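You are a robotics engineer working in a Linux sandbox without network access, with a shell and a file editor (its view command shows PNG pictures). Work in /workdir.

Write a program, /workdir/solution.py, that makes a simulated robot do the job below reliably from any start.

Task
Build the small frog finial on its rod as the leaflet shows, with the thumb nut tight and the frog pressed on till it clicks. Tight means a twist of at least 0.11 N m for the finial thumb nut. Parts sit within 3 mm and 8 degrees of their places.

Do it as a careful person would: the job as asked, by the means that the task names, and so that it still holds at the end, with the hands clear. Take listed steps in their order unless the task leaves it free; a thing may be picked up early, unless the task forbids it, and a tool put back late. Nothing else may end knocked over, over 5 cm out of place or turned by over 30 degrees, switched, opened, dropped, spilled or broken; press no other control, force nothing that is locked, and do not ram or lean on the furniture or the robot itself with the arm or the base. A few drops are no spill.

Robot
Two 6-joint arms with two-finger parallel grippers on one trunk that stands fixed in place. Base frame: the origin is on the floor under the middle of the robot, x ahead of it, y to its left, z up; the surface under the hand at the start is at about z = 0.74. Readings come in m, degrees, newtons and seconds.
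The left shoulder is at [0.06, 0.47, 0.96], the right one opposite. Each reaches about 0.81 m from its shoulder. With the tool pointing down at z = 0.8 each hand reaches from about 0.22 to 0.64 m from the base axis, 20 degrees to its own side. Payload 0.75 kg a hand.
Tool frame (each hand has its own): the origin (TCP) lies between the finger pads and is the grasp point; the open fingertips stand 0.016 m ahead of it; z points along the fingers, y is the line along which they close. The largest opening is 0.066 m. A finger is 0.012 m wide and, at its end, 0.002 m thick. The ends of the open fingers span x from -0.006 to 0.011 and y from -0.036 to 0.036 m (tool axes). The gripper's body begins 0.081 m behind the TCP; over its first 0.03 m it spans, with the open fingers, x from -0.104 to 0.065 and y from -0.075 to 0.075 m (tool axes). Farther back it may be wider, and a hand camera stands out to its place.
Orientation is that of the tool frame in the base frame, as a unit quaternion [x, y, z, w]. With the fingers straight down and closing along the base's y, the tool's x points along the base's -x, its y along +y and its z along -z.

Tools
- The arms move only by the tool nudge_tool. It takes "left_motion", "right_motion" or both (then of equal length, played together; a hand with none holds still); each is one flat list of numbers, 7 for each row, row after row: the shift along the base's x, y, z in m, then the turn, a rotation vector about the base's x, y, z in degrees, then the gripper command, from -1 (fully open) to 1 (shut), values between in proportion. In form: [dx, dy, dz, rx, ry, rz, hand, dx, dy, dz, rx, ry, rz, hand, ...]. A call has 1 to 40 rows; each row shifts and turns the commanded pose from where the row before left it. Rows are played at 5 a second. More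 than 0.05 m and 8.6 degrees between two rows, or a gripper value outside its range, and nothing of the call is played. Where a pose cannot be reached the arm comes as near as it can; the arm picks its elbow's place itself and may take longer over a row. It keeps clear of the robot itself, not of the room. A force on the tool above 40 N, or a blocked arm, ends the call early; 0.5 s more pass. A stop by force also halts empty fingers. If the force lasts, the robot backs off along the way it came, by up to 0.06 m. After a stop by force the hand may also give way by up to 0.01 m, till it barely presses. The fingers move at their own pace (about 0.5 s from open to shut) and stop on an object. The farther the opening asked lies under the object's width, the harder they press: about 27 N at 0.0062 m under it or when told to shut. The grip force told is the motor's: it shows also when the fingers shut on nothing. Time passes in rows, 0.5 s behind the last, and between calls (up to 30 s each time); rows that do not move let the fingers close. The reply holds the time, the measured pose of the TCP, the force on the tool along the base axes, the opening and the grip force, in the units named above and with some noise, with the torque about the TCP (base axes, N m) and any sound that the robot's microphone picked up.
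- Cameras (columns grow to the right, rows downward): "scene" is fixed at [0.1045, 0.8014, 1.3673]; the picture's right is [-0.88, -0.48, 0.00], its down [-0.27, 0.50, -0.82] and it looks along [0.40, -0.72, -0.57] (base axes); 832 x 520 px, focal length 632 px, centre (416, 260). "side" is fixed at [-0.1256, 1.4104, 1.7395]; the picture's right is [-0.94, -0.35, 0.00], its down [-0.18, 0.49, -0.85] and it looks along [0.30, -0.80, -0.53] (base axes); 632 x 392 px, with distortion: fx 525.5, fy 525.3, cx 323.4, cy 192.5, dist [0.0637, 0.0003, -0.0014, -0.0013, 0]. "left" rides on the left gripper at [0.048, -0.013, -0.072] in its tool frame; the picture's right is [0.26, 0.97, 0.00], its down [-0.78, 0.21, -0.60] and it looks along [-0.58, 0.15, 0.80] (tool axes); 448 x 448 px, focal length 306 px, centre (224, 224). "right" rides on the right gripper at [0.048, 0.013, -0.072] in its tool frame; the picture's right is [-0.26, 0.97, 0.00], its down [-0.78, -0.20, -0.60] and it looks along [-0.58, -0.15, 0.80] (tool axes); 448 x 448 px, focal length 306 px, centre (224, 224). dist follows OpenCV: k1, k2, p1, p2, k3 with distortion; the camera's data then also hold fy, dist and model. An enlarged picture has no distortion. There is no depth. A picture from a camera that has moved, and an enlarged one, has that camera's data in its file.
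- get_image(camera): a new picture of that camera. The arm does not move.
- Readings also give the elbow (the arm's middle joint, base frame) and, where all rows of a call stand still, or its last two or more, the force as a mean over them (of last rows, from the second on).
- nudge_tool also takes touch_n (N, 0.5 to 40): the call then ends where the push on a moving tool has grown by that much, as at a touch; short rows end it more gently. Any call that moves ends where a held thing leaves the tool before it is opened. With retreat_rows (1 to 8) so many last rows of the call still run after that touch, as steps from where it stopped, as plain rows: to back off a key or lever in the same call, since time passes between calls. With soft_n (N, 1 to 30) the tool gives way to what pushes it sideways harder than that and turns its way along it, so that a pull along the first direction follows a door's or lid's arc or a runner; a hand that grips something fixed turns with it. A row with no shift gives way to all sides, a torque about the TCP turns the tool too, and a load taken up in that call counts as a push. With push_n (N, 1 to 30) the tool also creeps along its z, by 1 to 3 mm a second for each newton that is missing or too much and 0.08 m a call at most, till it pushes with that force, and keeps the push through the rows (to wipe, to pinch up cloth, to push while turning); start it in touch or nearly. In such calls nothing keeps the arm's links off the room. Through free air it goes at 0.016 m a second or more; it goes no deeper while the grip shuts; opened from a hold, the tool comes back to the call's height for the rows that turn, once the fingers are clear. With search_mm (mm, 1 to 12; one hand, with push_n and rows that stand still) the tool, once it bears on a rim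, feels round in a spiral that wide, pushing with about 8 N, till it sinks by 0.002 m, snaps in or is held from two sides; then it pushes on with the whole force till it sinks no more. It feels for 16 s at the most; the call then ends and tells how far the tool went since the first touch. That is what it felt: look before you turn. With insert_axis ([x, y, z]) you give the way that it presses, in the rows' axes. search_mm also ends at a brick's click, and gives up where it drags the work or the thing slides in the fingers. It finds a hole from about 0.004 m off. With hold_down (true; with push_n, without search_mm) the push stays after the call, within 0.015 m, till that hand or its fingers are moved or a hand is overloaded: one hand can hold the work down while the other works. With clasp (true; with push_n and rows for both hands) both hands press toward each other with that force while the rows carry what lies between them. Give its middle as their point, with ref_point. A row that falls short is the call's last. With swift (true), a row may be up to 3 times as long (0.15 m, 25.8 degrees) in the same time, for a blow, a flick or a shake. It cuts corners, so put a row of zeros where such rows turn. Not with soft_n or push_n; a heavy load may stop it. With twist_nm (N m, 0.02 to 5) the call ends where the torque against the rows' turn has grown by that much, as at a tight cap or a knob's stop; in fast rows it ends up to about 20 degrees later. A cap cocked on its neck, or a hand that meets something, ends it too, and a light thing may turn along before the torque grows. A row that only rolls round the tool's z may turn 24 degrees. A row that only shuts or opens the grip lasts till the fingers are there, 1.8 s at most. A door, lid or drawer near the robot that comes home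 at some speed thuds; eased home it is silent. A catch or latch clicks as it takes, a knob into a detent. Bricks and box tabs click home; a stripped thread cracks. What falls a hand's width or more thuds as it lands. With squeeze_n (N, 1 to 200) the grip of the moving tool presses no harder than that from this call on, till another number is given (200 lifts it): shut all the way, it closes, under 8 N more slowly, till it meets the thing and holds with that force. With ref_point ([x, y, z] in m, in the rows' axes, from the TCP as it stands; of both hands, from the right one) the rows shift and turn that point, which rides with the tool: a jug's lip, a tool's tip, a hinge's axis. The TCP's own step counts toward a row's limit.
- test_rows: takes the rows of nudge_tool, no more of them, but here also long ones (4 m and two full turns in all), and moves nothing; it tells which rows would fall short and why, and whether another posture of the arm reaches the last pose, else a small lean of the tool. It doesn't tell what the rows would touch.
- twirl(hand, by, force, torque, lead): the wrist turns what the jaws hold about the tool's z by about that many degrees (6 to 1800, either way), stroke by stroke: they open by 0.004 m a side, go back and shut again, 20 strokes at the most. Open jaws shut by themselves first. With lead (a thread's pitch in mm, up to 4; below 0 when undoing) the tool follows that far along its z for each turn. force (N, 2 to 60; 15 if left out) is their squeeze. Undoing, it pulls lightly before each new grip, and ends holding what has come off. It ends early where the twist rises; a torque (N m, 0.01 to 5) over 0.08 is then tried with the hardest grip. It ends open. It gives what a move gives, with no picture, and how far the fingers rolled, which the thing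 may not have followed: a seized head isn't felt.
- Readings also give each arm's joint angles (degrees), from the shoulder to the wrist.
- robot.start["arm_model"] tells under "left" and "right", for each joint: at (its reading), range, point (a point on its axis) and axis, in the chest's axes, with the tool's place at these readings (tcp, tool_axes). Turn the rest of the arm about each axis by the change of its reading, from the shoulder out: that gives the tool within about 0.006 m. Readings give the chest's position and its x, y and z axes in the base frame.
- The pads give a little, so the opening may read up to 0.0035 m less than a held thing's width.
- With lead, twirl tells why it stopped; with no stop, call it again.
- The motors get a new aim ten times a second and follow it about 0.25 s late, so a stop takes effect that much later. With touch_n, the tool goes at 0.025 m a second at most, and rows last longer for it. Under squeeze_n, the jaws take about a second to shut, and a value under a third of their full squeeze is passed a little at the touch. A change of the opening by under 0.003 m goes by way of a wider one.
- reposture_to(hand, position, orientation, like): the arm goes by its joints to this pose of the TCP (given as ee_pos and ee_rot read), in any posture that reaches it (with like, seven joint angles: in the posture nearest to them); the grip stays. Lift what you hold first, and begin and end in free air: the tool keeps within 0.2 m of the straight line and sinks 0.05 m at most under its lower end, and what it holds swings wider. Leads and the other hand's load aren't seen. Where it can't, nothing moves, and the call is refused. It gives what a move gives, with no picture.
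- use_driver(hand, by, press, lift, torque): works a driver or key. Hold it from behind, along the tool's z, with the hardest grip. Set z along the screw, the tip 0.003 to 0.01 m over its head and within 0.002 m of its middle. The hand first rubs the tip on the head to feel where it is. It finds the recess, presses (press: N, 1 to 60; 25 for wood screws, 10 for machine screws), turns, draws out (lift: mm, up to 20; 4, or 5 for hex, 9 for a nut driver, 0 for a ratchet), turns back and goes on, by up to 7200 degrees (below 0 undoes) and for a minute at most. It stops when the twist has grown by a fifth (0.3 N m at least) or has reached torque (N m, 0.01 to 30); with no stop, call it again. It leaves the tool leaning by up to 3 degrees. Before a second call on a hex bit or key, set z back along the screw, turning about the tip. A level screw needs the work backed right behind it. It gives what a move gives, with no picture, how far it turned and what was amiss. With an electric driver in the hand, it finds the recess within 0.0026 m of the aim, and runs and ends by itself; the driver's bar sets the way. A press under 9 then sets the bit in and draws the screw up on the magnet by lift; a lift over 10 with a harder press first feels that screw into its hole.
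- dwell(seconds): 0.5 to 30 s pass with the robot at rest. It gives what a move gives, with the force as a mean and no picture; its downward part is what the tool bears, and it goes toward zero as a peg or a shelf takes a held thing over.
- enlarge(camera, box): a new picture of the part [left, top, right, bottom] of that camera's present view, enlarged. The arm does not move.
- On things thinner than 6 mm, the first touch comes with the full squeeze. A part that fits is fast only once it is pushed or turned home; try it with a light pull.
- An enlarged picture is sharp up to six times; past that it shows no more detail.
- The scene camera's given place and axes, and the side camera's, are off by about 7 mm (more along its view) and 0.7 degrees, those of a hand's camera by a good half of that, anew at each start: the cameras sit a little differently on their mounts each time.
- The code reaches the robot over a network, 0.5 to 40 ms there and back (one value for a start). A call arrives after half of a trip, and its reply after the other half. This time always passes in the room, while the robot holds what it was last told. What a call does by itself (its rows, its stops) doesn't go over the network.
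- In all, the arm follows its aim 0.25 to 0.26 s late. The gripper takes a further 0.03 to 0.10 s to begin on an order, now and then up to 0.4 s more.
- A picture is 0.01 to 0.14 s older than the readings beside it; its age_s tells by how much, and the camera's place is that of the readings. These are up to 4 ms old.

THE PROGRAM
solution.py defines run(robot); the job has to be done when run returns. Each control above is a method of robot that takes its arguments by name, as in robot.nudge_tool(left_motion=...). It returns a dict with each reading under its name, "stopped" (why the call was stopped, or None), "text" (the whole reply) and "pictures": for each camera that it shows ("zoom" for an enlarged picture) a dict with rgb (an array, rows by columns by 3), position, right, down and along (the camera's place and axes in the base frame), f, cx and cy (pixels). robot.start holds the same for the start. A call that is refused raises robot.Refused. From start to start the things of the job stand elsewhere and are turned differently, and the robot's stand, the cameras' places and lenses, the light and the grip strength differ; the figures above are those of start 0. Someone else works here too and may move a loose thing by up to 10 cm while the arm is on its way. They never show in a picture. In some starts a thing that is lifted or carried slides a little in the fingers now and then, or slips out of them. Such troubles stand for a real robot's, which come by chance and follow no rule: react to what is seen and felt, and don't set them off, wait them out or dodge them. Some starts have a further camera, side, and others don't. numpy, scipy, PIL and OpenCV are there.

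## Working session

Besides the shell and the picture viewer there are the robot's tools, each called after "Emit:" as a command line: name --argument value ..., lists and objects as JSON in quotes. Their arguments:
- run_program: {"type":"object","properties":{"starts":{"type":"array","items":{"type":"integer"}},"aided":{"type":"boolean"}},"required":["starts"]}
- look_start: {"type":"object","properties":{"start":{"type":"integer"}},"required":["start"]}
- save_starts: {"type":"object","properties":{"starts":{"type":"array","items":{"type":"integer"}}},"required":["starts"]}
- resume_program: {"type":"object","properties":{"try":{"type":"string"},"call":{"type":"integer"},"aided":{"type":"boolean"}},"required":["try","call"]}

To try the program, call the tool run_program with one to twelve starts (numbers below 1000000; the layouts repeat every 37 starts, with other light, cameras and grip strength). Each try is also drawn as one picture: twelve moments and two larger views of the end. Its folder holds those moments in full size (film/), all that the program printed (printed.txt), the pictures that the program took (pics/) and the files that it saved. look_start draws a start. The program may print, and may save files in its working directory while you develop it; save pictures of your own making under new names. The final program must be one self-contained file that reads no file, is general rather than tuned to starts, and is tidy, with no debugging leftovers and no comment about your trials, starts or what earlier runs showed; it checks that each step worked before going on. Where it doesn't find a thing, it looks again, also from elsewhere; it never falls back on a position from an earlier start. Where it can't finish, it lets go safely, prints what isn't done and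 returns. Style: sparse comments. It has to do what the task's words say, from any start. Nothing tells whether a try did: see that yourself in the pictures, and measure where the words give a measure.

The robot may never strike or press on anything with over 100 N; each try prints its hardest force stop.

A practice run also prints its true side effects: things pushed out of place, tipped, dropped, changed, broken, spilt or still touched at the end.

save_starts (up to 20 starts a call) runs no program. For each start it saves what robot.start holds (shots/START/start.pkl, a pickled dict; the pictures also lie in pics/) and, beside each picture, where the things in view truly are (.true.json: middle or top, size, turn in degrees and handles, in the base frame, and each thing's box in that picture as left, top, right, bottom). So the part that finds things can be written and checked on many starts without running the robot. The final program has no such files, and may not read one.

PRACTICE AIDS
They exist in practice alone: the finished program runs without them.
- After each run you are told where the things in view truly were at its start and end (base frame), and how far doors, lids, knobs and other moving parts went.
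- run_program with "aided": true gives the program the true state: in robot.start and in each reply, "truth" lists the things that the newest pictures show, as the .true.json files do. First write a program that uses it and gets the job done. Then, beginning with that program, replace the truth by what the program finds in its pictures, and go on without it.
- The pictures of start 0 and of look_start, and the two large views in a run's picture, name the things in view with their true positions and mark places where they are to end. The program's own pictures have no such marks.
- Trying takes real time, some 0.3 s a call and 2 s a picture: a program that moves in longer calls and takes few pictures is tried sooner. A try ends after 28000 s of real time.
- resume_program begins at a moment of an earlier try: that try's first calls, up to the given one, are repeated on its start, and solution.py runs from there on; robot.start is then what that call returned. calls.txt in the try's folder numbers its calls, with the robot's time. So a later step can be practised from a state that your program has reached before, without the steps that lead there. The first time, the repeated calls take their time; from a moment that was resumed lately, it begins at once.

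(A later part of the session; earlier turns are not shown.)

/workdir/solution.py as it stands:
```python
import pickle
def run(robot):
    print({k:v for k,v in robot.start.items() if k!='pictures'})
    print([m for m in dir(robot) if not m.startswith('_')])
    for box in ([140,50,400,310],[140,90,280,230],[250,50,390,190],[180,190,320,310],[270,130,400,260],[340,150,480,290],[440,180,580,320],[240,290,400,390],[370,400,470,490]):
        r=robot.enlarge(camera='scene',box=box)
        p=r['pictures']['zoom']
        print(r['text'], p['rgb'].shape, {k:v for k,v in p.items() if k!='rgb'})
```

View /workdir/runs/002_start0/pics/001_zoom.png

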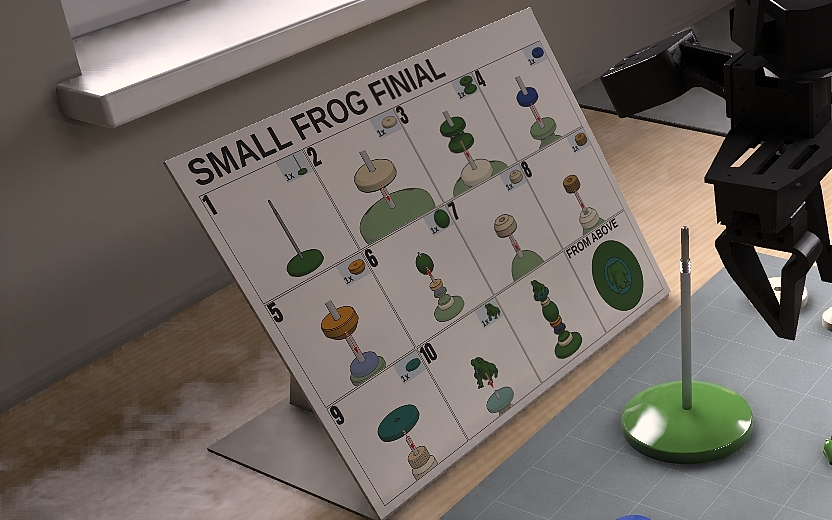

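View /workdir/runs/002_start0/pics/002_zoom.png

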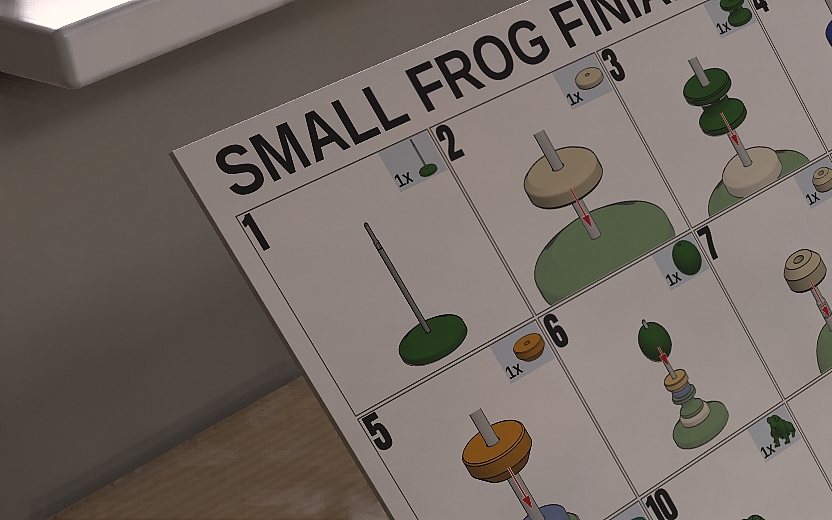

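View /workdir/runs/002_start0/pics/004_zoom.png

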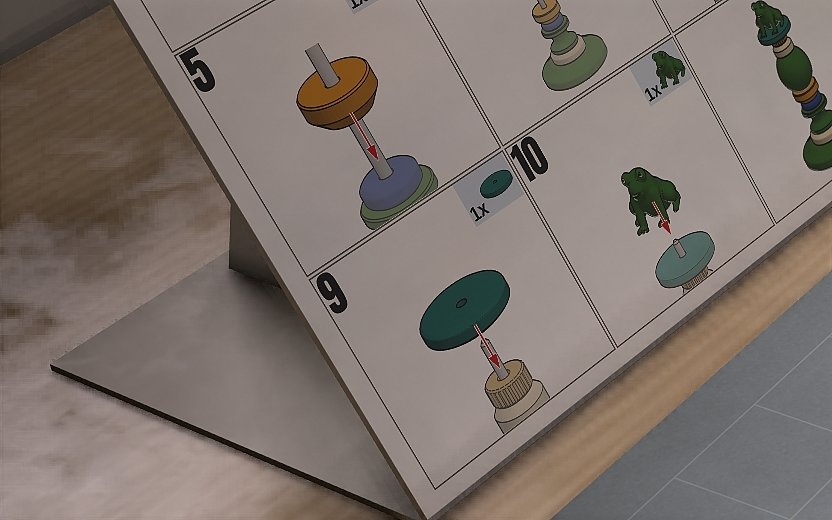

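View /workdir/runs/002_start0/pics/005_zoom.png

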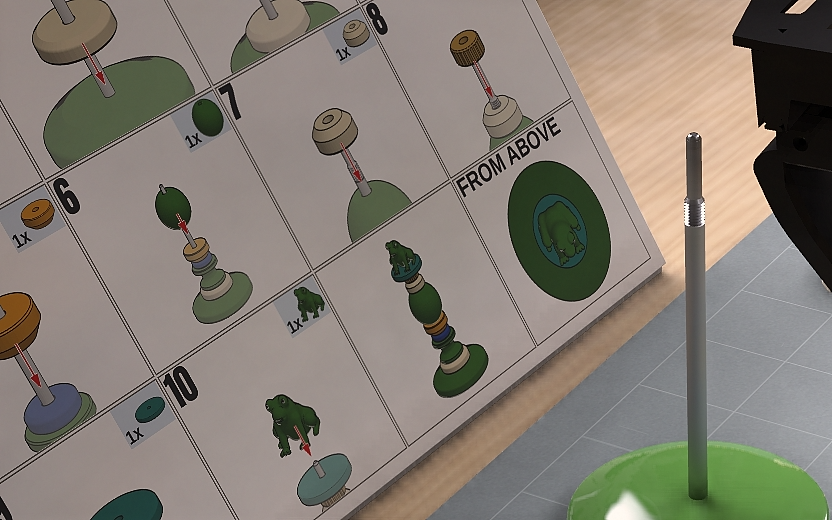

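View /workdir/runs/002_start0/pics/006_zoom.png

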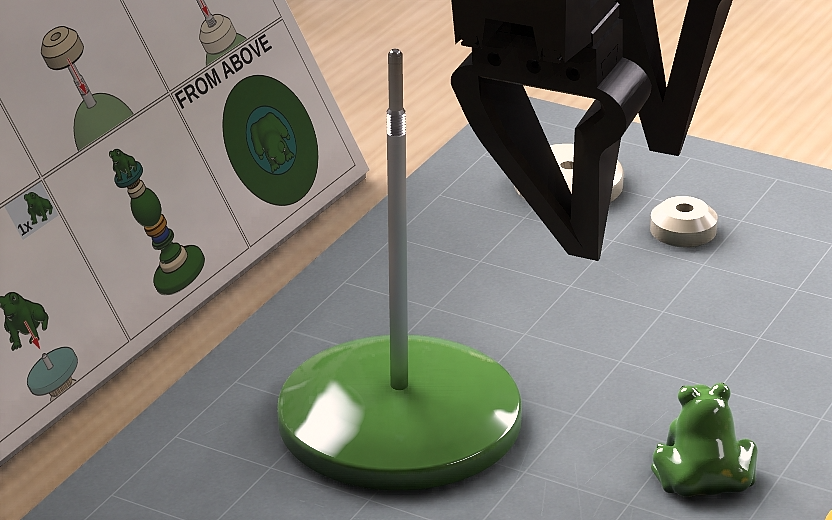

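View /workdir/runs/002_start0/film.png

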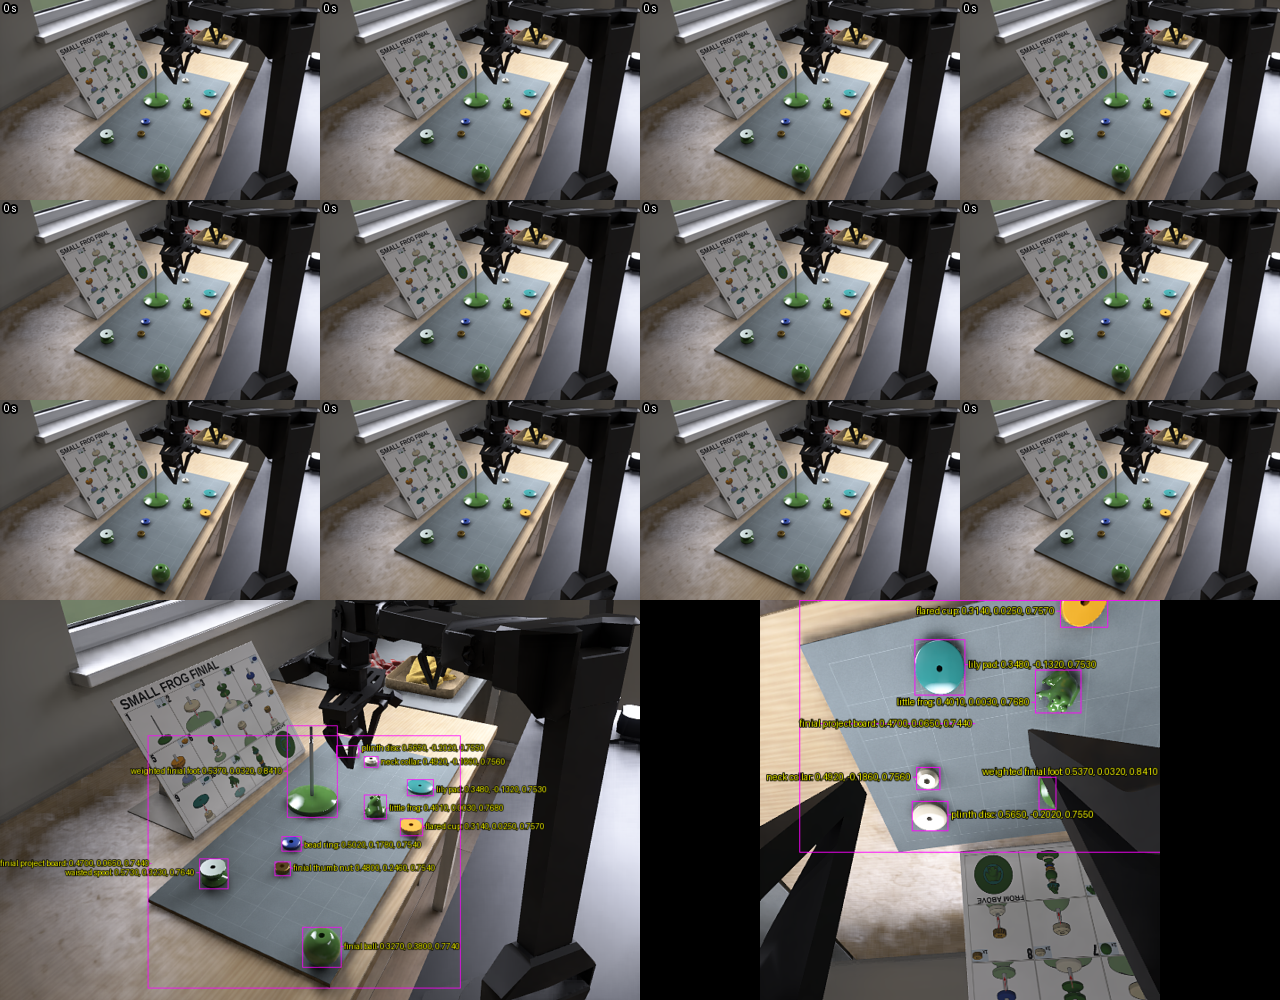

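```bash
cd /workdir; mkdir -p tmp; cat > tmp/ov.py <<'E'
import pickle, json, numpy as np, glob
from PIL import Image
for s in range(20):
    st=pickle.load(open(f'shots/{s}/start.pkl','rb'))
    th={}
    for f in glob.glob(f'shots/{s}/pics/*.true.json'):
        for t in json.load(open(f))['things']: th[t['name']]=t
    print(s, list(st['pictures']), st['left_ee_pos'], st['right_ee_pos'], st['chest position'], st['pictures']['scene']['position'], st['pictures']['scene']['f'],st['pictures']['left']['f'],st['pictures']['right']['f'])
    for n,t in th.items(): print('    ',n,t['centre'],t['size'],t['yaw'],t['tilt'],t['foot_top_z'])
for k in range(0,20,4):
    ims=[np.array(pickle.load(open(f'shots/{s}/start.pkl','rb'))['pictures']['scene']['rgb']) for s in range(k,k+4)]
    Image.fromarray(np.vstack([np.hstack(ims[:2]),np.hstack(ims[2:])])).save(f'tmp/sc{k}.png')
E
python3 tmp/ov.py | head -150; python3 -c "
import cv2,scipy,numpy;print(cv2.__version__,scipy.__version__,numpy.__version__)"; python3 -c "import matplotlib" ; python3 -c "import mujoco"; python3 -c "import torch"; which gcc
```

```text
0 ['scene', 'right', 'left', 'side'] [0.3702, 0.1951, 1.0027] [0.3379, -0.1051, 1.0282] [0.0, 0.0002, 0.96] [0.1045 0.8014 1.3673] 631.6 306.0 306.0
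     weighted finial foot [0.537, 0.032, 0.841] [0.11, 0.11, 0.185] -132.0 0 [0.749, 0.934]
     plinth disc [0.565, -0.202, 0.755] [0.058, 0.055, 0.012] 162.0 0 [0.749, 0.761]
     waisted spool [0.573, 0.323, 0.764] [0.046, 0.044, 0.03] -171.0 0 [0.749, 0.779]
     bead ring [0.502, 0.178, 0.754] [0.036, 0.034, 0.01] 36.0 0 [0.749, 0.759]
     flared cup [0.314, 0.025, 0.757] [0.044, 0.042, 0.016] -160.0 0 [0.749, 0.765]
     finial ball [0.327, 0.38, 0.774] [0.056, 0.053, 0.05] -106.0 0 [0.749, 0.799]
     neck collar [0.492, -0.186, 0.756] [0.034, 0.032, 0.014] 155.0 0 [0.749, 0.763]
     lily pad [0.348, -0.132, 0.753] [0.058, 0.055, 0.009] -163.0 0 [0.749, 0.758]
     finial thumb nut [0.48, 0.246, 0.754] [0.027, 0.027, 0.011] 122.0 0 [0.749, 0.76]
     little frog [0.401, 0.003, 0.768] [0.046, 0.042, 0.039] 36.0 0 [0.749, 0.788]
     finial project board [0.47, 0.065, 0.744] [0.7, 0.35, 0.009] -90.0 0 [0.74, 0.749]
1 ['scene', 'right', 'left', 'side'] [0.3295, 0.1294, 1.0031] [0.3199, -0.152, 1.0263] [-0.0, 0.0001, 0.9601] [ 0.8469 -0.2952  1.6186] 520.7 306.0 306.0
     weighted finial foot [0.58, -0.134, 0.841] [0.11, 0.11, 0.185] 94.0 0 [0.749, 0.934]
     plinth disc [0.558, -0.323, 0.755] [0.058, 0.055, 0.012] -168.0 0 [0.749, 0.761]
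     waisted spool [0.306, 0.252, 0.764] [0.046, 0.044, 0.03] -174.0 0 [0.749, 0.779]
     bead ring [0.323, -0.036, 0.754] [0.036, 0.034, 0.01] -16.0 0 [0.749, 0.759]
     flared cup [0.309, -0.269, 0.757] [0.044, 0.042, 0.016] 112.0 0 [0.749, 0.765]
     finial ball [0.36, 0.182, 0.774] [0.056, 0.053, 0.05] -14.0 0 [0.749, 0.799]
     neck collar [0.366, -0.154, 0.756] [0.034, 0.032, 0.014] 79.0 0 [0.749, 0.763]
     lily pad [0.557, 0.207, 0.753] [0.058, 0.055, 0.009] -81.0 0 [0.749, 0.758]
     finial thumb nut [0.479, 0.117, 0.754] [0.027, 0.027, 0.011] -132.0 0 [0.749, 0.76]
     little frog [0.424, -0.342, 0.768] [0.046, 0.042, 0.039] 76.0 0 [0.749, 0.788]
     finial project board [0.463, -0.026, 0.744] [0.7, 0.35, 0.009] -91.0 0 [0.74, 0.749]
2 ['scene', 'right', 'left', 'side'] [0.2791, 0.0796, 1.07] [0.4408, -0.2881, 1.0106] [-0.0002, -0.0001, 0.9599] [0.3855 0.4994 1.5349] 605.3 306.0 306.0
     weighted finial foot [0.408, -0.09, 0.841] [0.11, 0.11, 0.185] 176.0 0 [0.749, 0.934]
     plinth disc [0.469, -0.284, 0.755] [0.058, 0.055, 0.012] -108.0 0 [0.749, 0.761]
     waisted spool [0.656, 0.126, 0.764] [0.046, 0.044, 0.03] -136.0 0 [0.749, 0.779]
     bead ring [0.525, 0.238, 0.754] [0.036, 0.034, 0.01] -98.0 0 [0.749, 0.759]
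     flared cup [0.531, -0.041, 0.757] [0.044, 0.042, 0.016] -100.0 0 [0.749, 0.765]
     finial ball [0.614, -0.051, 0.774] [0.056, 0.053, 0.05] -145.0 0 [0.749, 0.799]
     neck collar [0.463, -0.2, 0.756] [0.034, 0.032, 0.014] -87.0 0 [0.749, 0.763]
     lily pad [0.402, 0.066, 0.753] [0.058, 0.055, 0.009] 13.0 0 [0.749, 0.758]
     finial thumb nut [0.527, -0.21, 0.754] [0.027, 0.027, 0.011] 78.0 0 [0.749, 0.76]
     little frog [0.566, -0.318, 0.768] [0.046, 0.042, 0.039] 125.0 0 [0.749, 0.788]
     finial project board [0.515, -0.032, 0.744] [0.7, 0.35, 0.009] -90.0 0 [0.74, 0.749]
3 ['scene', 'right', 'left', 'side'] [0.2664, 0.1151, 1.0878] [0.3646, -0.2055, 1.0397] [-0.0001, 0.0001, 0.96] [0.1283 0.6317 1.4725] 646.2 306.0 306.0
     weighted finial foot [0.516, -0.042, 0.841] [0.11, 0.11, 0.185] -89.0 0 [0.749, 0.934]
     plinth disc [0.561, -0.267, 0.755] [0.058, 0.055, 0.012] -28.0 0 [0.749, 0.761]
     waisted spool [0.425, 0.297, 0.764] [0.046, 0.044, 0.03] 105.0 0 [0.749, 0.779]
     bead ring [0.609, 0.087, 0.754] [0.036, 0.034, 0.01] -43.0 0 [0.749, 0.759]
     flared cup [0.307, -0.318, 0.757] [0.044, 0.042, 0.016] 120.0 0 [0.749, 0.765]
     finial ball [0.408, -0.003, 0.774] [0.056, 0.053, 0.05] 15.0 0 [0.749, 0.799]
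     neck collar [0.594, -0.152, 0.756] [0.034, 0.032, 0.014] 105.0 0 [0.749, 0.763]
     lily pad [0.321, -0.008, 0.753] [0.058, 0.055, 0.009] -59.0 0 [0.749, 0.758]
     finial thumb nut [0.469, 0.145, 0.754] [0.027, 0.027, 0.011] -146.0 0 [0.749, 0.76]
     little frog [0.442, -0.235, 0.768] [0.046, 0.042, 0.039] 143.0 0 [0.749, 0.788]
     finial project board [0.466, -0.043, 0.744] [0.7, 0.35, 0.009] -89.0 0 [0.74, 0.749]
4 ['scene', 'right', 'left', 'side'] [0.3711, 0.1934, 1.035] [0.28, -0.0754, 1.0539] [-0.0, -0.0001, 0.9601] [ 0.6703 -0.451   1.5369] 697.0 306.0 306.0
     weighted finial foot [0.354, 0.006, 0.841] [0.11, 0.11, 0.185] -85.0 0 [0.749, 0.934]
     plinth disc [0.49, 0.021, 0.755] [0.058, 0.055, 0.012] 146.0 0 [0.749, 0.761]
     waisted spool [0.536, 0.154, 0.764] [0.046, 0.044, 0.03] -158.0 0 [0.749, 0.779]
     bead ring [0.564, 0.292, 0.754] [0.036, 0.034, 0.01] -81.0 0 [0.749, 0.759]
     flared cup [0.335, -0.208, 0.757] [0.044, 0.042, 0.016] 126.0 0 [0.749, 0.765]
     finial ball [0.426, 0.277, 0.774] [0.056, 0.053, 0.05] -99.0 0 [0.749, 0.799]
     neck collar [0.444, 0.114, 0.756] [0.034, 0.032, 0.014] -167.0 0 [0.749, 0.763]
     lily pad [0.313, 0.212, 0.753] [0.058, 0.055, 0.009] -100.0 0 [0.749, 0.758]
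     finial thumb nut [0.302, 0.1, 0.754] [0.027, 0.027, 0.011] -62.0 0 [0.749, 0.76]
     little frog [0.623, 0.028, 0.768] [0.046, 0.042, 0.039] -112.0 0 [0.749, 0.788]
     finial project board [0.47, 0.065, 0.744] [0.7, 0.35, 0.009] -90.0 0 [0.74, 0.749]
5 ['scene', 'right', 'left', 'side'] [0.3083, 0.175, 1.0741] [0.3429, -0.0884, 1.0277] [-0.0001, 0.0002, 0.9599] [0.3378 0.7367 1.4495] 572.7 306.0 306.0
     weighted finial foot [0.428, 0.024, 0.841] [0.11, 0.11, 0.185] -75.0 0 [0.749, 0.934]
     plinth disc [0.343, -0.165, 0.755] [0.058, 0.055, 0.012] -116.0 0 [0.749, 0.761]
     waisted spool [0.3, 0.278, 0.764] [0.046, 0.044, 0.03] 32.0 0 [0.749, 0.779]
     bead ring [0.58, 0.232, 0.754] [0.036, 0.034, 0.01] 16.0 0 [0.749, 0.759]
     flared cup [0.513, 0.166, 0.757] [0.044, 0.042, 0.016] -123.0 0 [0.749, 0.765]
     finial ball [0.467, 0.358, 0.774] [0.056, 0.053, 0.05] 52.0 0 [0.749, 0.799]
     neck collar [0.498, -0.275, 0.756] [0.034, 0.032, 0.014] -8.0 0 [0.749, 0.763]
     lily pad [0.487, 0.261, 0.753] [0.058, 0.055, 0.009] 129.0 0 [0.749, 0.758]
     finial thumb nut [0.535, 0.35, 0.754] [0.027, 0.027, 0.011] 2.0 0 [0.749, 0.76]
     little frog [0.553, 0.065, 0.768] [0.046, 0.042, 0.039] -123.0 0 [0.749, 0.788]
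     finial project board [0.463, 0.04, 0.744] [0.7, 0.35, 0.009] -89.0 0 [0.74, 0.749]
6 ['scene', 'right', 'left', 'side'] [0.4262, 0.2703, 1.0261] [0.3466, -0.072, 0.9675] [-0.0001, 0.0001, 0.96] [ 0.3118 -0.5682  1.5101] 505.1 306.0 306.0
     weighted finial foot [0.57, 0.251, 0.841] [0.11, 0.11, 0.185] -176.0 0 [0.749, 0.934]
     plinth disc [0.39, -0.277, 0.755] [0.058, 0.055, 0.012] 126.0 0 [0.749, 0.761]
     waisted spool [0.611, -0.058, 0.764] [0.046, 0.044, 0.03] -7.0 0 [0.749, 0.779]
     bead ring [0.509, 0.046, 0.754] [0.036, 0.034, 0.01] -153.0 0 [0.749, 0.759]
     flared cup [0.544, -0.228, 0.757] [0.044, 0.042, 0.016] 96.0 0 [0.749, 0.765]
     finial ball [0.324, 0.267, 0.774] [0.056, 0.053, 0.05] -172.0 0 [0.749, 0.799]
     neck collar [0.427, 0.158, 0.756] [0.034, 0.032, 0.014] -156.0 0 [0.749, 0.763]
     lily pad [0.314, -0.004, 0.753] [0.058, 0.055, 0.009] -1.0 0 [0.749, 0.758]
     finial thumb nut [0.596, 0.117, 0.754] [0.027, 0.027, 0.011] 176.0 0 [0.749, 0.76]
     little frog [0.374, -0.144, 0.768] [0.046, 0.042, 0.039] -63.0 0 [0.749, 0.788]
     finial project board [0.462, -0.031, 0.744] [0.7, 0.35, 0.009] -91.0 0 [0.74, 0.749]
     finial leaflet [0.779, -0.096, 0.873] [0.42, 0.193, 0.265] -91.0 0 [0.74, 1.005]
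7 ['scene', 'right', 'left', 'side'] [0.374, 0.1881, 1.0032] [0.265, -0.1167, 1.0736] [0.0001, -0.0001, 0.96] [ 0.2293 -0.5374  1.4982] 636.3 306.0 306.0
     weighted finial foot [0.562, 0.062, 0.841] [0.11, 0.11, 0.185] -111.0 0 [0.749, 0.934]
     plinth disc [0.358, -0.013, 0.755] [0.058, 0.055, 0.012] 120.0 0 [0.749, 0.761]
     waisted spool [0.445, -0.055, 0.764] [0.046, 0.044, 0.03] 61.0 0 [0.749, 0.779]
     bead ring [0.566, 0.345, 0.754] [0.036, 0.034, 0.01] 95.0 0 [0.749, 0.759]
     flared cup [0.485, -0.271, 0.757] [0.044, 0.042, 0.016] 84.0 0 [0.749, 0.765]
     finial ball [0.602, 0.183, 0.774] [0.056, 0.053, 0.05] 26.0 0 [0.749, 0.799]
     neck collar [0.5, -0.167, 0.756] [0.034, 0.032, 0.014] -60.0 0 [0.749, 0.763]
     lily pad [0.429, 0.082, 0.753] [0.058, 0.055, 0.009] 161.0 0 [0.749, 0.758]
     finial thumb nut [0.511, 0.307, 0.754] [0.027, 0.027, 0.011] -101.0 0 [0.749, 0.76]
     little frog [0.568, -0.205, 0.768] [0.046, 0.042, 0.039] 0.0 0 [0.749, 0.788]
     finial project board [0.47, 0.065, 0.744] [0.7, 0.35, 0.009] -90.0 0 [0.74, 0.749]
     finial leaflet [0.776, 0.12, 0.873] [0.42, 0.193, 0.265] -88.0 0 [0.74, 1.005]
8 ['scene', 'right', 'left', 'side'] [0.2685, 0.1098, 1.0639] [0.314, -0.1641, 1.0881] [0.0, -0.0, 0.9599] [0.206  0.6987 1.4752] 600.8 306.0 306.0
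     weighted finial foot [0.54, -0.017, 0.841] [0.11, 0.11, 0.185] -106.0 0 [0.749, 0.934]
     plinth disc [0.344, -0.016, 0.755] [0.058, 0.055, 0.012] -41.0 0 [0.749, 0.761]
     waisted spool [0.445, 0.097, 0.764] [0.046, 0.044, 0.03] 154.0 0 [0.749, 0.779]
     bead ring [0.52, 0.299, 0.754] [0.036, 0.034, 0.01] -79.0 0 [0.749, 0.759]
     flared cup [0.318, -0.133, 0.757] [0.044, 0.042, 0.016] -1.0 0 [0.749, 0.765]
     finial ball [0.539, 0.205, 0.774] [0.056, 0.053, 0.05] 15.0 0 [0.749, 0.799]
     neck collar [0.607, -0.207, 0.756] [0.034, 0.032, 0.014] 26.0 0 [0.749, 0.763]
     lily pad [0.373, 0.311, 0.753] [0.058, 0.055, 0.009] 103.0 0 [0.749, 0.758]
     finial thumb nut [0.3, 0.207, 0.754] [0.027, 0.027, 0.011] -41.0 0 [0.749, 0.76]
     little frog [0.459, -0.206, 0.768] [0.046, 0.042, 0.039] 37.0 0 [0.749, 0.788]
     finial project board [0.459, -0.011, 0.744] [0.7, 0.35, 0.009] -91.0 0 [0.74, 0.749]
9 ['scene', 'right', 'left', 'side'] [0.3992, 0.3502, 1.0219] [0.3518, -0.0397, 0.9668] [0.0001, -0.0, 0.96] [ 0.7999 -0.2338  1.5988] 582.4 306.0 306.0
     weighted finial foot [0.478, 0.046, 0.841] [0.11, 0.11, 0.185] 47.0 0 [0.749, 0.934]
     plinth disc [0.506, -0.231, 0.755] [0.058, 0.055, 0.012] -41.0 0 [0.749, 0.761]
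     waisted spool [0.429, 0.175, 0.764] [0.046, 0.044, 0.03] -174.0 0 [0.749, 0.779]
     bead ring [0.361, 0.155, 0.754] [0.036, 0.034, 0.01] 93.0 0 [0.749, 0.759]
     flared cup [0.481, -0.105, 0.757] [0.044, 0.042, 0.016] -111.0 0 [0.749, 0.765]
     finial ball [0.28, 0.174, 0.774] [0.056, 0.053, 0.05] -126.0 0 [0.749, 0.799]
     neck collar [0.363, 0.087, 0.756] [0.034, 0.032, 0.014] -103.0 0 [0.749, 0.763]
     lily pad [0.28, 0.002, 0.753] [0.058, 0.055, 0.009] -95.0 0 [0.749, 0.758]
     finial thumb nut [0.336, 0.329, 0.754] [0.027, 0.027, 0.011] 162.0 0 [0.749, 0.76]
     little frog [0.42, -0.222, 0.768] [0.046, 0.042, 0.039] -37.0 0 [0.749, 0.788]
     finial project board [0.414, 0.046, 0.744] [0.7, 0.35, 0.009] -89.0 0 [0.74, 0.749]
     finial leaflet [0.719, 0.118, 0.873] [0.42, 0.193, 0.265] -90.0 0 [0.74, 1.005]
10 ['scene', 'right', 'left', 'side'] [0.3391, 0.1019, 0.9883] [0.3663, -0.2018, 0.9924] [-0.0001, 0.0001, 0.96] [0.0377 0.3591 1.595 ] 714.3 306.0 306.0
     weighted finial foot [0.319, -0.122, 0.841] [0.11, 0.11, 0.185] -93.0 0 [0.749, 0.934]
     plinth disc [0.296, -0.331, 0.755] [0.058, 0.055, 0.012] 21.0 0 [0.749, 0.761]
     waisted spool [0.459, 0.227, 0.764] [0.046, 0.044, 0.03] 127.0 0 [0.749, 0.779]
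     bead ring [0.441, -0.154, 0.754] [0.036, 0.034, 0.01] 145.0 0 [0.749, 0.759]
     flared cup [0.575, -0.276, 0.757] [0.044, 0.042, 0.016] 172.0 0 [0.749, 0.765]
     finial ball [0.424, -0.015, 0.774] [0.056, 0.053, 0.05] 11.0 0 [0.749, 0.799]
     neck collar [0.314, -0.228, 0.756] [0.034, 0.032, 0.014] 175.0 0 [0.749, 0.763]
     lily pad [0.313, -0.004, 0.753] [0.058, 0.055, 0.009] 30.0 0 [0.749, 0.758]
     finial thumb nut [0.371, 0.067, 0.754] [0.027, 0.027, 0.011] -179.0 0 [0.749, 0.76]
     little frog [0.54, -0.168, 0.768] [0.046, 0.042, 0.039] -166.0 0 [0.749, 0.788]
     finial project board [0.42, -0.085, 0.744] [0.7, 0.35, 0.009] -90.0 0 [0.74, 0.749]
     finial leaflet [0.715, -0.071, 0.873] [0.42, 0.193, 0.265] -91.0 0 [0.74, 1.005]
11 ['scene', 'right', 'left', 'side'] [0.3124, 0.1673, 1.0832] [0.2778, -0.0818, 1.0813] [0.0001, 0.0, 0.9599] [ 0.2066 -0.5962  1.5196] 696.1 306.0 306.0
     weighted finial foot [0.502, -0.006, 0.841] [0.11, 0.11, 0.185] 150.0 0 [0.749, 0.934]
     plinth disc [0.516, -0.252, 0.755] [0.058, 0.055, 0.012] 85.0 0 [0.749, 0.761]
     waisted spool [0.269, 0.158, 0.764] [0.046, 0.044, 0.03] -25.0 0 [0.749, 0.779]
     bead ring [0.385, 0.0, 0.754] [0.036, 0.034, 0.01] -2.0 0 [0.749, 0.759]
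     flared cup [0.326, -0.13, 0.757] [0.044, 0.042, 0.016] -128.0 0 [0.749, 0.765]
     finial ball [0.439, 0.213, 0.774] [0.056, 0.053, 0.05] 166.0 0 [0.749, 0.799]
     neck collar [0.307, -0.239, 0.756] [0.034, 0.032, 0.014] 6.0 0 [0.749, 0.763]
     lily pad [0.314, 0.036, 0.753] [0.058, 0.055, 0.009] 166.0 0 [0.749, 0.758]
     finial thumb nut [0.299, 0.292, 0.754] [0.027, 0.027, 0.011] 95.0 0 [0.749, 0.76]
     little frog [0.315, -0.054, 0.768] [0.046, 0.042, 0.039] 42.0 0 [0.749, 0.788]
     finial project board [0.417, 0.007, 0.744] [0.7, 0.35, 0.009] -90.0 0 [0.74, 0.749]
12 ['scene', 'right', 'left', 'side'] [0.3375, 0.1085, 1.0127] [0.3253, -0.1387, 0.9983] [0.0, 0.0002, 0.9601] [ 0.0226 -1.0132  1.5652] 714.3 306.0 306.0
     weighted finial foot [0.53, -0.014, 0.841] [0.11, 0.11, 0.185] 17.0 0 [0.749, 0.934]
4.12.0 1.16.1 2.3.5Traceback (most recent call last):
  File "<string>", line 1, in <module>
    import matplotlib
ModuleNotFoundError: No module named 'matplotlib'
Traceback (most recent call last):
  File "<string>", line 1, in <module>
    import torch
ModuleNotFoundError: No module named 'torch'
which: no gcc in (/usr/local/sbin:/usr/local/bin:/usr/sbin:/usr/bin:/sbin:/bin)
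```

View /workdir/tmp/sc0.png

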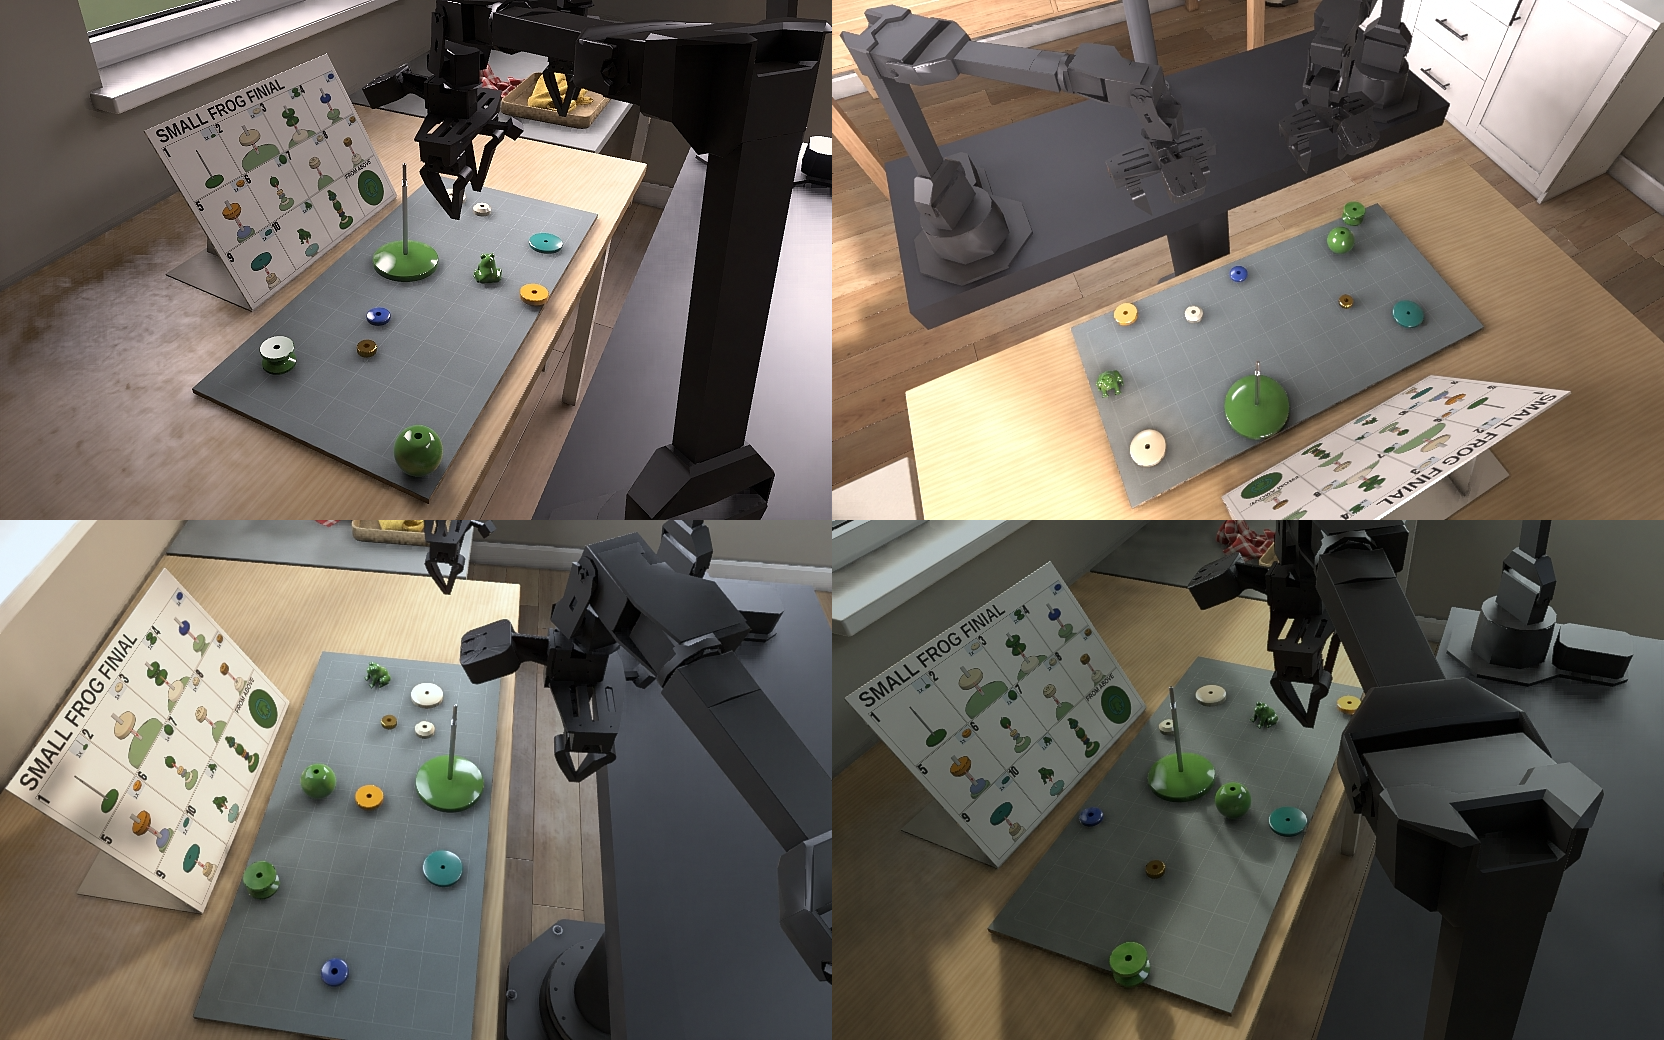

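View /workdir/tmp/sc4.png

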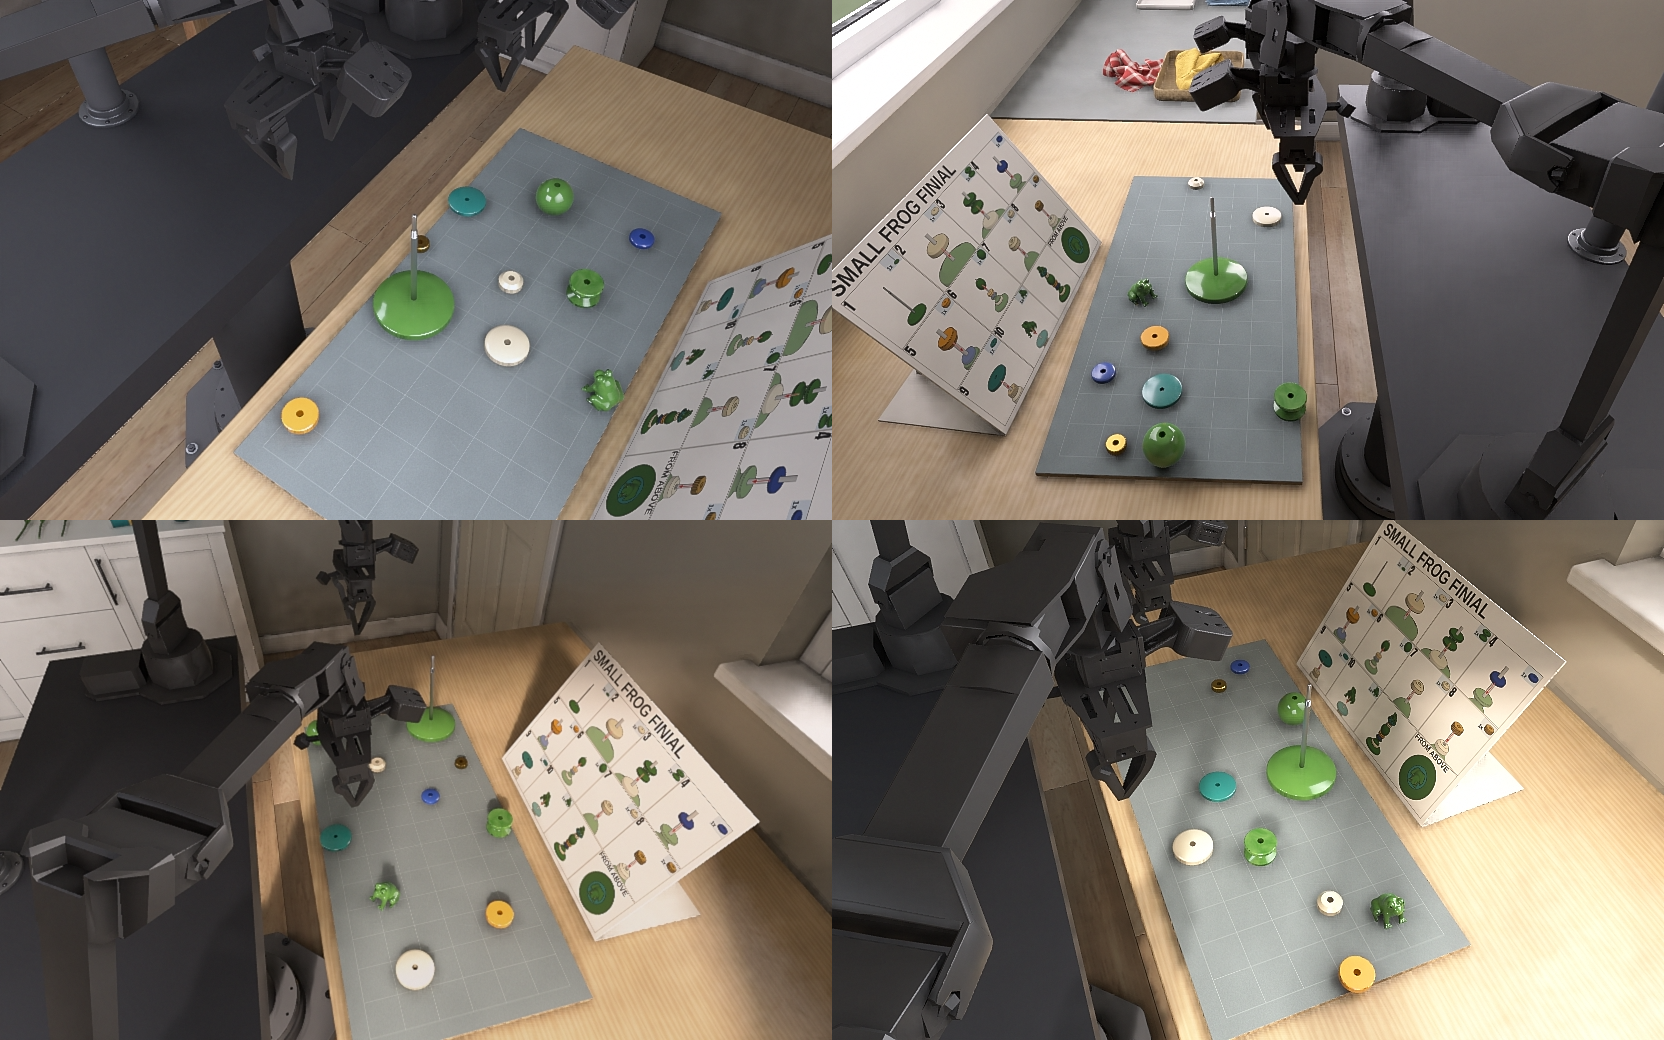

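```bash
cd /workdir; cat > tmp/ov2.py <<'E'
import pickle, json, numpy as np, glob
for s in range(20):
    st=pickle.load(open(f'shots/{s}/start.pkl','rb'))
    th={}
    for f in glob.glob(f'shots/{s}/pics/*.true.json'):
        for t in json.load(open(f))['things']: th[t['name']]=t
    f=np.array(th['weighted finial foot']['centre'][:2]);b=th['finial project board']
    P={n:np.array(t['centre'][:2]) for n,t in th.items() if 'board' not in n and 'leaflet' not in n}
    sh=np.array([[.06,.47],[.06,-.47]])
    far=max(min(np.linalg.norm(sh-p,axis=1)) for p in P.values())
    gap=min(np.linalg.norm(P[a]-P[c])-th[a]['size'][0]/2-th[c]['size'][0]/2 for a in P for c in P if a<c)
    print(s,len(st['pictures']),len(P),f,np.linalg.norm(sh-f,axis=1).round(3),'board',b['centre'],b['yaw'],'far %.3f gap %.3f'%(far,gap), th.get('finial leaflet',{}).get('centre'),st['arm_model']['left']['point'][1])
E
python3 tmp/ov2.py
mkdir -p dev; cat > dev/base.py <<'E'
import pickle, numpy as np
from scipy.spatial.transform import Rotation as Rot
SH={'left':np.array([.06,.47,.96]),'right':np.array([.06,-.47,.96])}
def toolR(yaw,tilt,roll=0):
    return (Rot.from_euler('z',yaw,degrees=True)*Rot.from_euler('y',-tilt,degrees=True)*Rot.from_euler('y',180,degrees=True)*Rot.from_euler('z',roll,degrees=True))
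def azim(h,p): return np.degrees(np.arctan2(p[1]-SH[h][1],p[0]-SH[h][0]))
class X:
    def __init__(s,robot):
        s.r=robot; s.last=robot.start; s.log=[]
        s.cp={h:np.array(s.last[h+'_ee_pos']) for h in SH}
        s.cR={h:Rot.from_quat(s.last[h+'_ee_rot']) for h in SH}
        s.g={h:-1 for h in SH}
        s.T={t['name']:t for t in robot.start.get('truth',[])}
    def p(s,h): return np.array(s.last[h+'_ee_pos'])
    def R(s,h): return Rot.from_quat(s.last[h+'_ee_rot'])
    def rec(s,tag,r):
        for t in r.get('truth',[]): s.T[t['name']]=t
        if 'left_ee_pos' in r: s.last=r
        s.log.append((tag,{k:v for k,v in r.items()},{k:v for k,v in s.last.items() if k!='pictures'}))
        return r
    def go(s,h,p=None,R=None,g=None,step=.03,still=0,tag='',**kw):
        p=s.cp[h] if p is None else np.array(p,float); R=s.cR[h] if R is None else R
        if g is not None: s.g[h]=g
        d=p-s.cp[h]; w=np.degrees((R*s.cR[h].inv()).as_rotvec())
        n=int(max(1,np.ceil(np.linalg.norm(d)/step),np.ceil(np.linalg.norm(w)/7)))
        rows=[*(d/n),*(w/n),s.g[h]]*n+[0,0,0,0,0,0,s.g[h]]*still
        r=s.rec('go'+tag,s.r.nudge_tool(**{h+'_motion':[float(v) for v in rows]},**kw))
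        s.cp[h]=p; s.cR[h]=R
        print(tag,h,'t%.1f'%r['time'],'err',((s.p(h)-p)*1e3).round(1),np.degrees((s.R(h)*R.inv()).as_rotvec()).round(1),'F',r[h+'_wrist_force'],'gap',r[h+'_finger_gap'],r['stopped'],list(r.get('pictures',{})))
        return r
    def pic(s,c,tag=''): return s.rec(tag,s.r.get_image(camera=c))
    def zoom(s,c,box,tag=''): return s.rec(tag,s.r.enlarge(camera=c,box=[int(v) for v in box]))
    def save(s): pickle.dump(s.log,open('log.pkl','wb'))
def proj(pic,P):
    d=np.array(P)-pic['position']; z=d@pic['along']
    return np.array([pic['cx']+pic['f']*(d@pic['right'])/z,pic['cy']+pic['f']*(d@pic['down'])/z]).T
E
cat dev/base.py - > solution.py <<'E'
def run(robot):
    x=X(robot)
    h='left'
    p=np.array([.42,.25,.90]); a=azim(h,p)
    r=x.go(h,p,toolR(a,0)); print(r['text'])
    x.go(h); x.go(h,still=3)
    r=x.pic(h,'a'); print(r['text'], list(r))
    for ax in range(3):
        for sg in (1,1,1,1,1,1,-1,-1,-1,-1,-1,-1):
            d=np.zeros(3); d[ax]=sg*.001
            x.go(h,x.cp[h]+d,tag='s%d%+d'%(ax,sg))
    for t in (15,30,45,-20):
        x.go(h,p,toolR(a,t),tag='tilt%d'%t); x.pic(h,'t%d'%t)
    x.go(h,p,toolR(a,30),g=1,still=3); x.pic(h,'shut')
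    x.go(h,p,toolR(a,30),g=0,still=3); x.pic(h,'half')
    sc=robot.start['pictures']['scene']; u=proj(sc,x.p(h)+[0,0,.06])
    x.zoom('scene',[u[0]-130,u[1]-110,u[0]+130,u[1]+110],'grip')
    x.save()
E
```

```text
0 4 10 [0.537 0.032] [0.648 0.692] board [0.47, 0.065, 0.744] -90.0 far 0.648 gap 0.029 None [0.06, 0.47, 0.0]
1 4 10 [ 0.58  -0.134] [0.797 0.619] board [0.463, -0.026, 0.744] -91.0 far 0.619 gap 0.037 None [0.06, 0.47, 0.0]
2 4 10 [ 0.408 -0.09 ] [0.659 0.515] board [0.515, -0.032, 0.744] -90.0 far 0.695 gap 0.034 None [0.06, 0.47, 0.0]
3 4 10 [ 0.516 -0.042] [0.686 0.625] board [0.466, -0.043, 0.744] -89.0 far 0.669 gap 0.030 None [0.06, 0.47, 0.0]
4 4 10 [0.354 0.006] [0.549 0.559] board [0.47, 0.065, 0.744] -90.0 far 0.716 gap 0.039 None [0.06, 0.47, 0.0]
5 4 10 [0.428 0.024] [0.578 0.616] board [0.463, 0.04, 0.744] -89.0 far 0.638 gap 0.027 None [0.06, 0.47, 0.0]
6 4 10 [0.57  0.251] [0.555 0.883] board [0.462, -0.031, 0.744] -91.0 far 0.688 gap 0.068 [0.779, -0.096, 0.873] [0.06, 0.47, 0.0]
7 4 10 [0.562 0.062] [0.647 0.731] board [0.47, 0.065, 0.744] -90.0 far 0.647 gap 0.035 [0.776, 0.12, 0.873] [0.06, 0.47, 0.0]
8 4 10 [ 0.54  -0.017] [0.684 0.66 ] board [0.459, -0.011, 0.744] -91.0 far 0.660 gap 0.050 None [0.06, 0.47, 0.0]
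9 4 10 [0.478 0.046] [0.595 0.664] board [0.414, 0.046, 0.744] -89.0 far 0.595 gap 0.030 [0.719, 0.118, 0.873] [0.06, 0.47, 0.0]
10 4 10 [ 0.319 -0.122] [0.646 0.434] board [0.42, -0.085, 0.744] -90.0 far 0.583 gap 0.034 [0.715, -0.071, 0.873] [0.06, 0.47, 0.0]
11 4 10 [ 0.502 -0.006] [0.65  0.641] board [0.417, 0.007, 0.744] -90.0 far 0.641 gap 0.032 None [0.06, 0.47, 0.0]
12 4 10 [ 0.53  -0.014] [0.675 0.655] board [0.47, -0.035, 0.744] -90.0 far 0.655 gap 0.031 None [0.06, 0.47, 0.0]
13 4 10 [0.359 0.123] [0.458 0.664] board [0.46, 0.129, 0.744] -91.0 far 0.640 gap 0.026 None [0.06, 0.47, 0.0]
14 4 10 [ 0.576 -0.13 ] [0.791 0.618] board [0.47, -0.085, 0.744] -90.0 far 0.663 gap 0.051 None [0.06, 0.47, 0.0]
15 4 10 [0.557 0.065] [0.641 0.73 ] board [0.466, 0.023, 0.744] -91.0 far 0.641 gap 0.037 None [0.06, 0.47, 0.0]
16 4 10 [ 0.411 -0.02 ] [0.603 0.571] board [0.42, 0.015, 0.744] -90.0 far 0.578 gap 0.036 None [0.06, 0.47, 0.0]
17 4 10 [ 0.561 -0.098] [0.757 0.624] board [0.466, -0.096, 0.744] -90.0 far 0.624 gap 0.027 None [0.06, 0.47, 0.0]
18 4 10 [ 0.518 -0.061] [0.701 0.614] board [0.414, 0.097, 0.744] -89.0 far 0.633 gap 0.027 None [0.06, 0.47, 0.0]
19 4 10 [ 0.382 -0.047] [0.609 0.532] board [0.472, -0.01, 0.744] -90.0 far 0.629 gap 0.025 None [0.06, 0.47, 0.0]
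```

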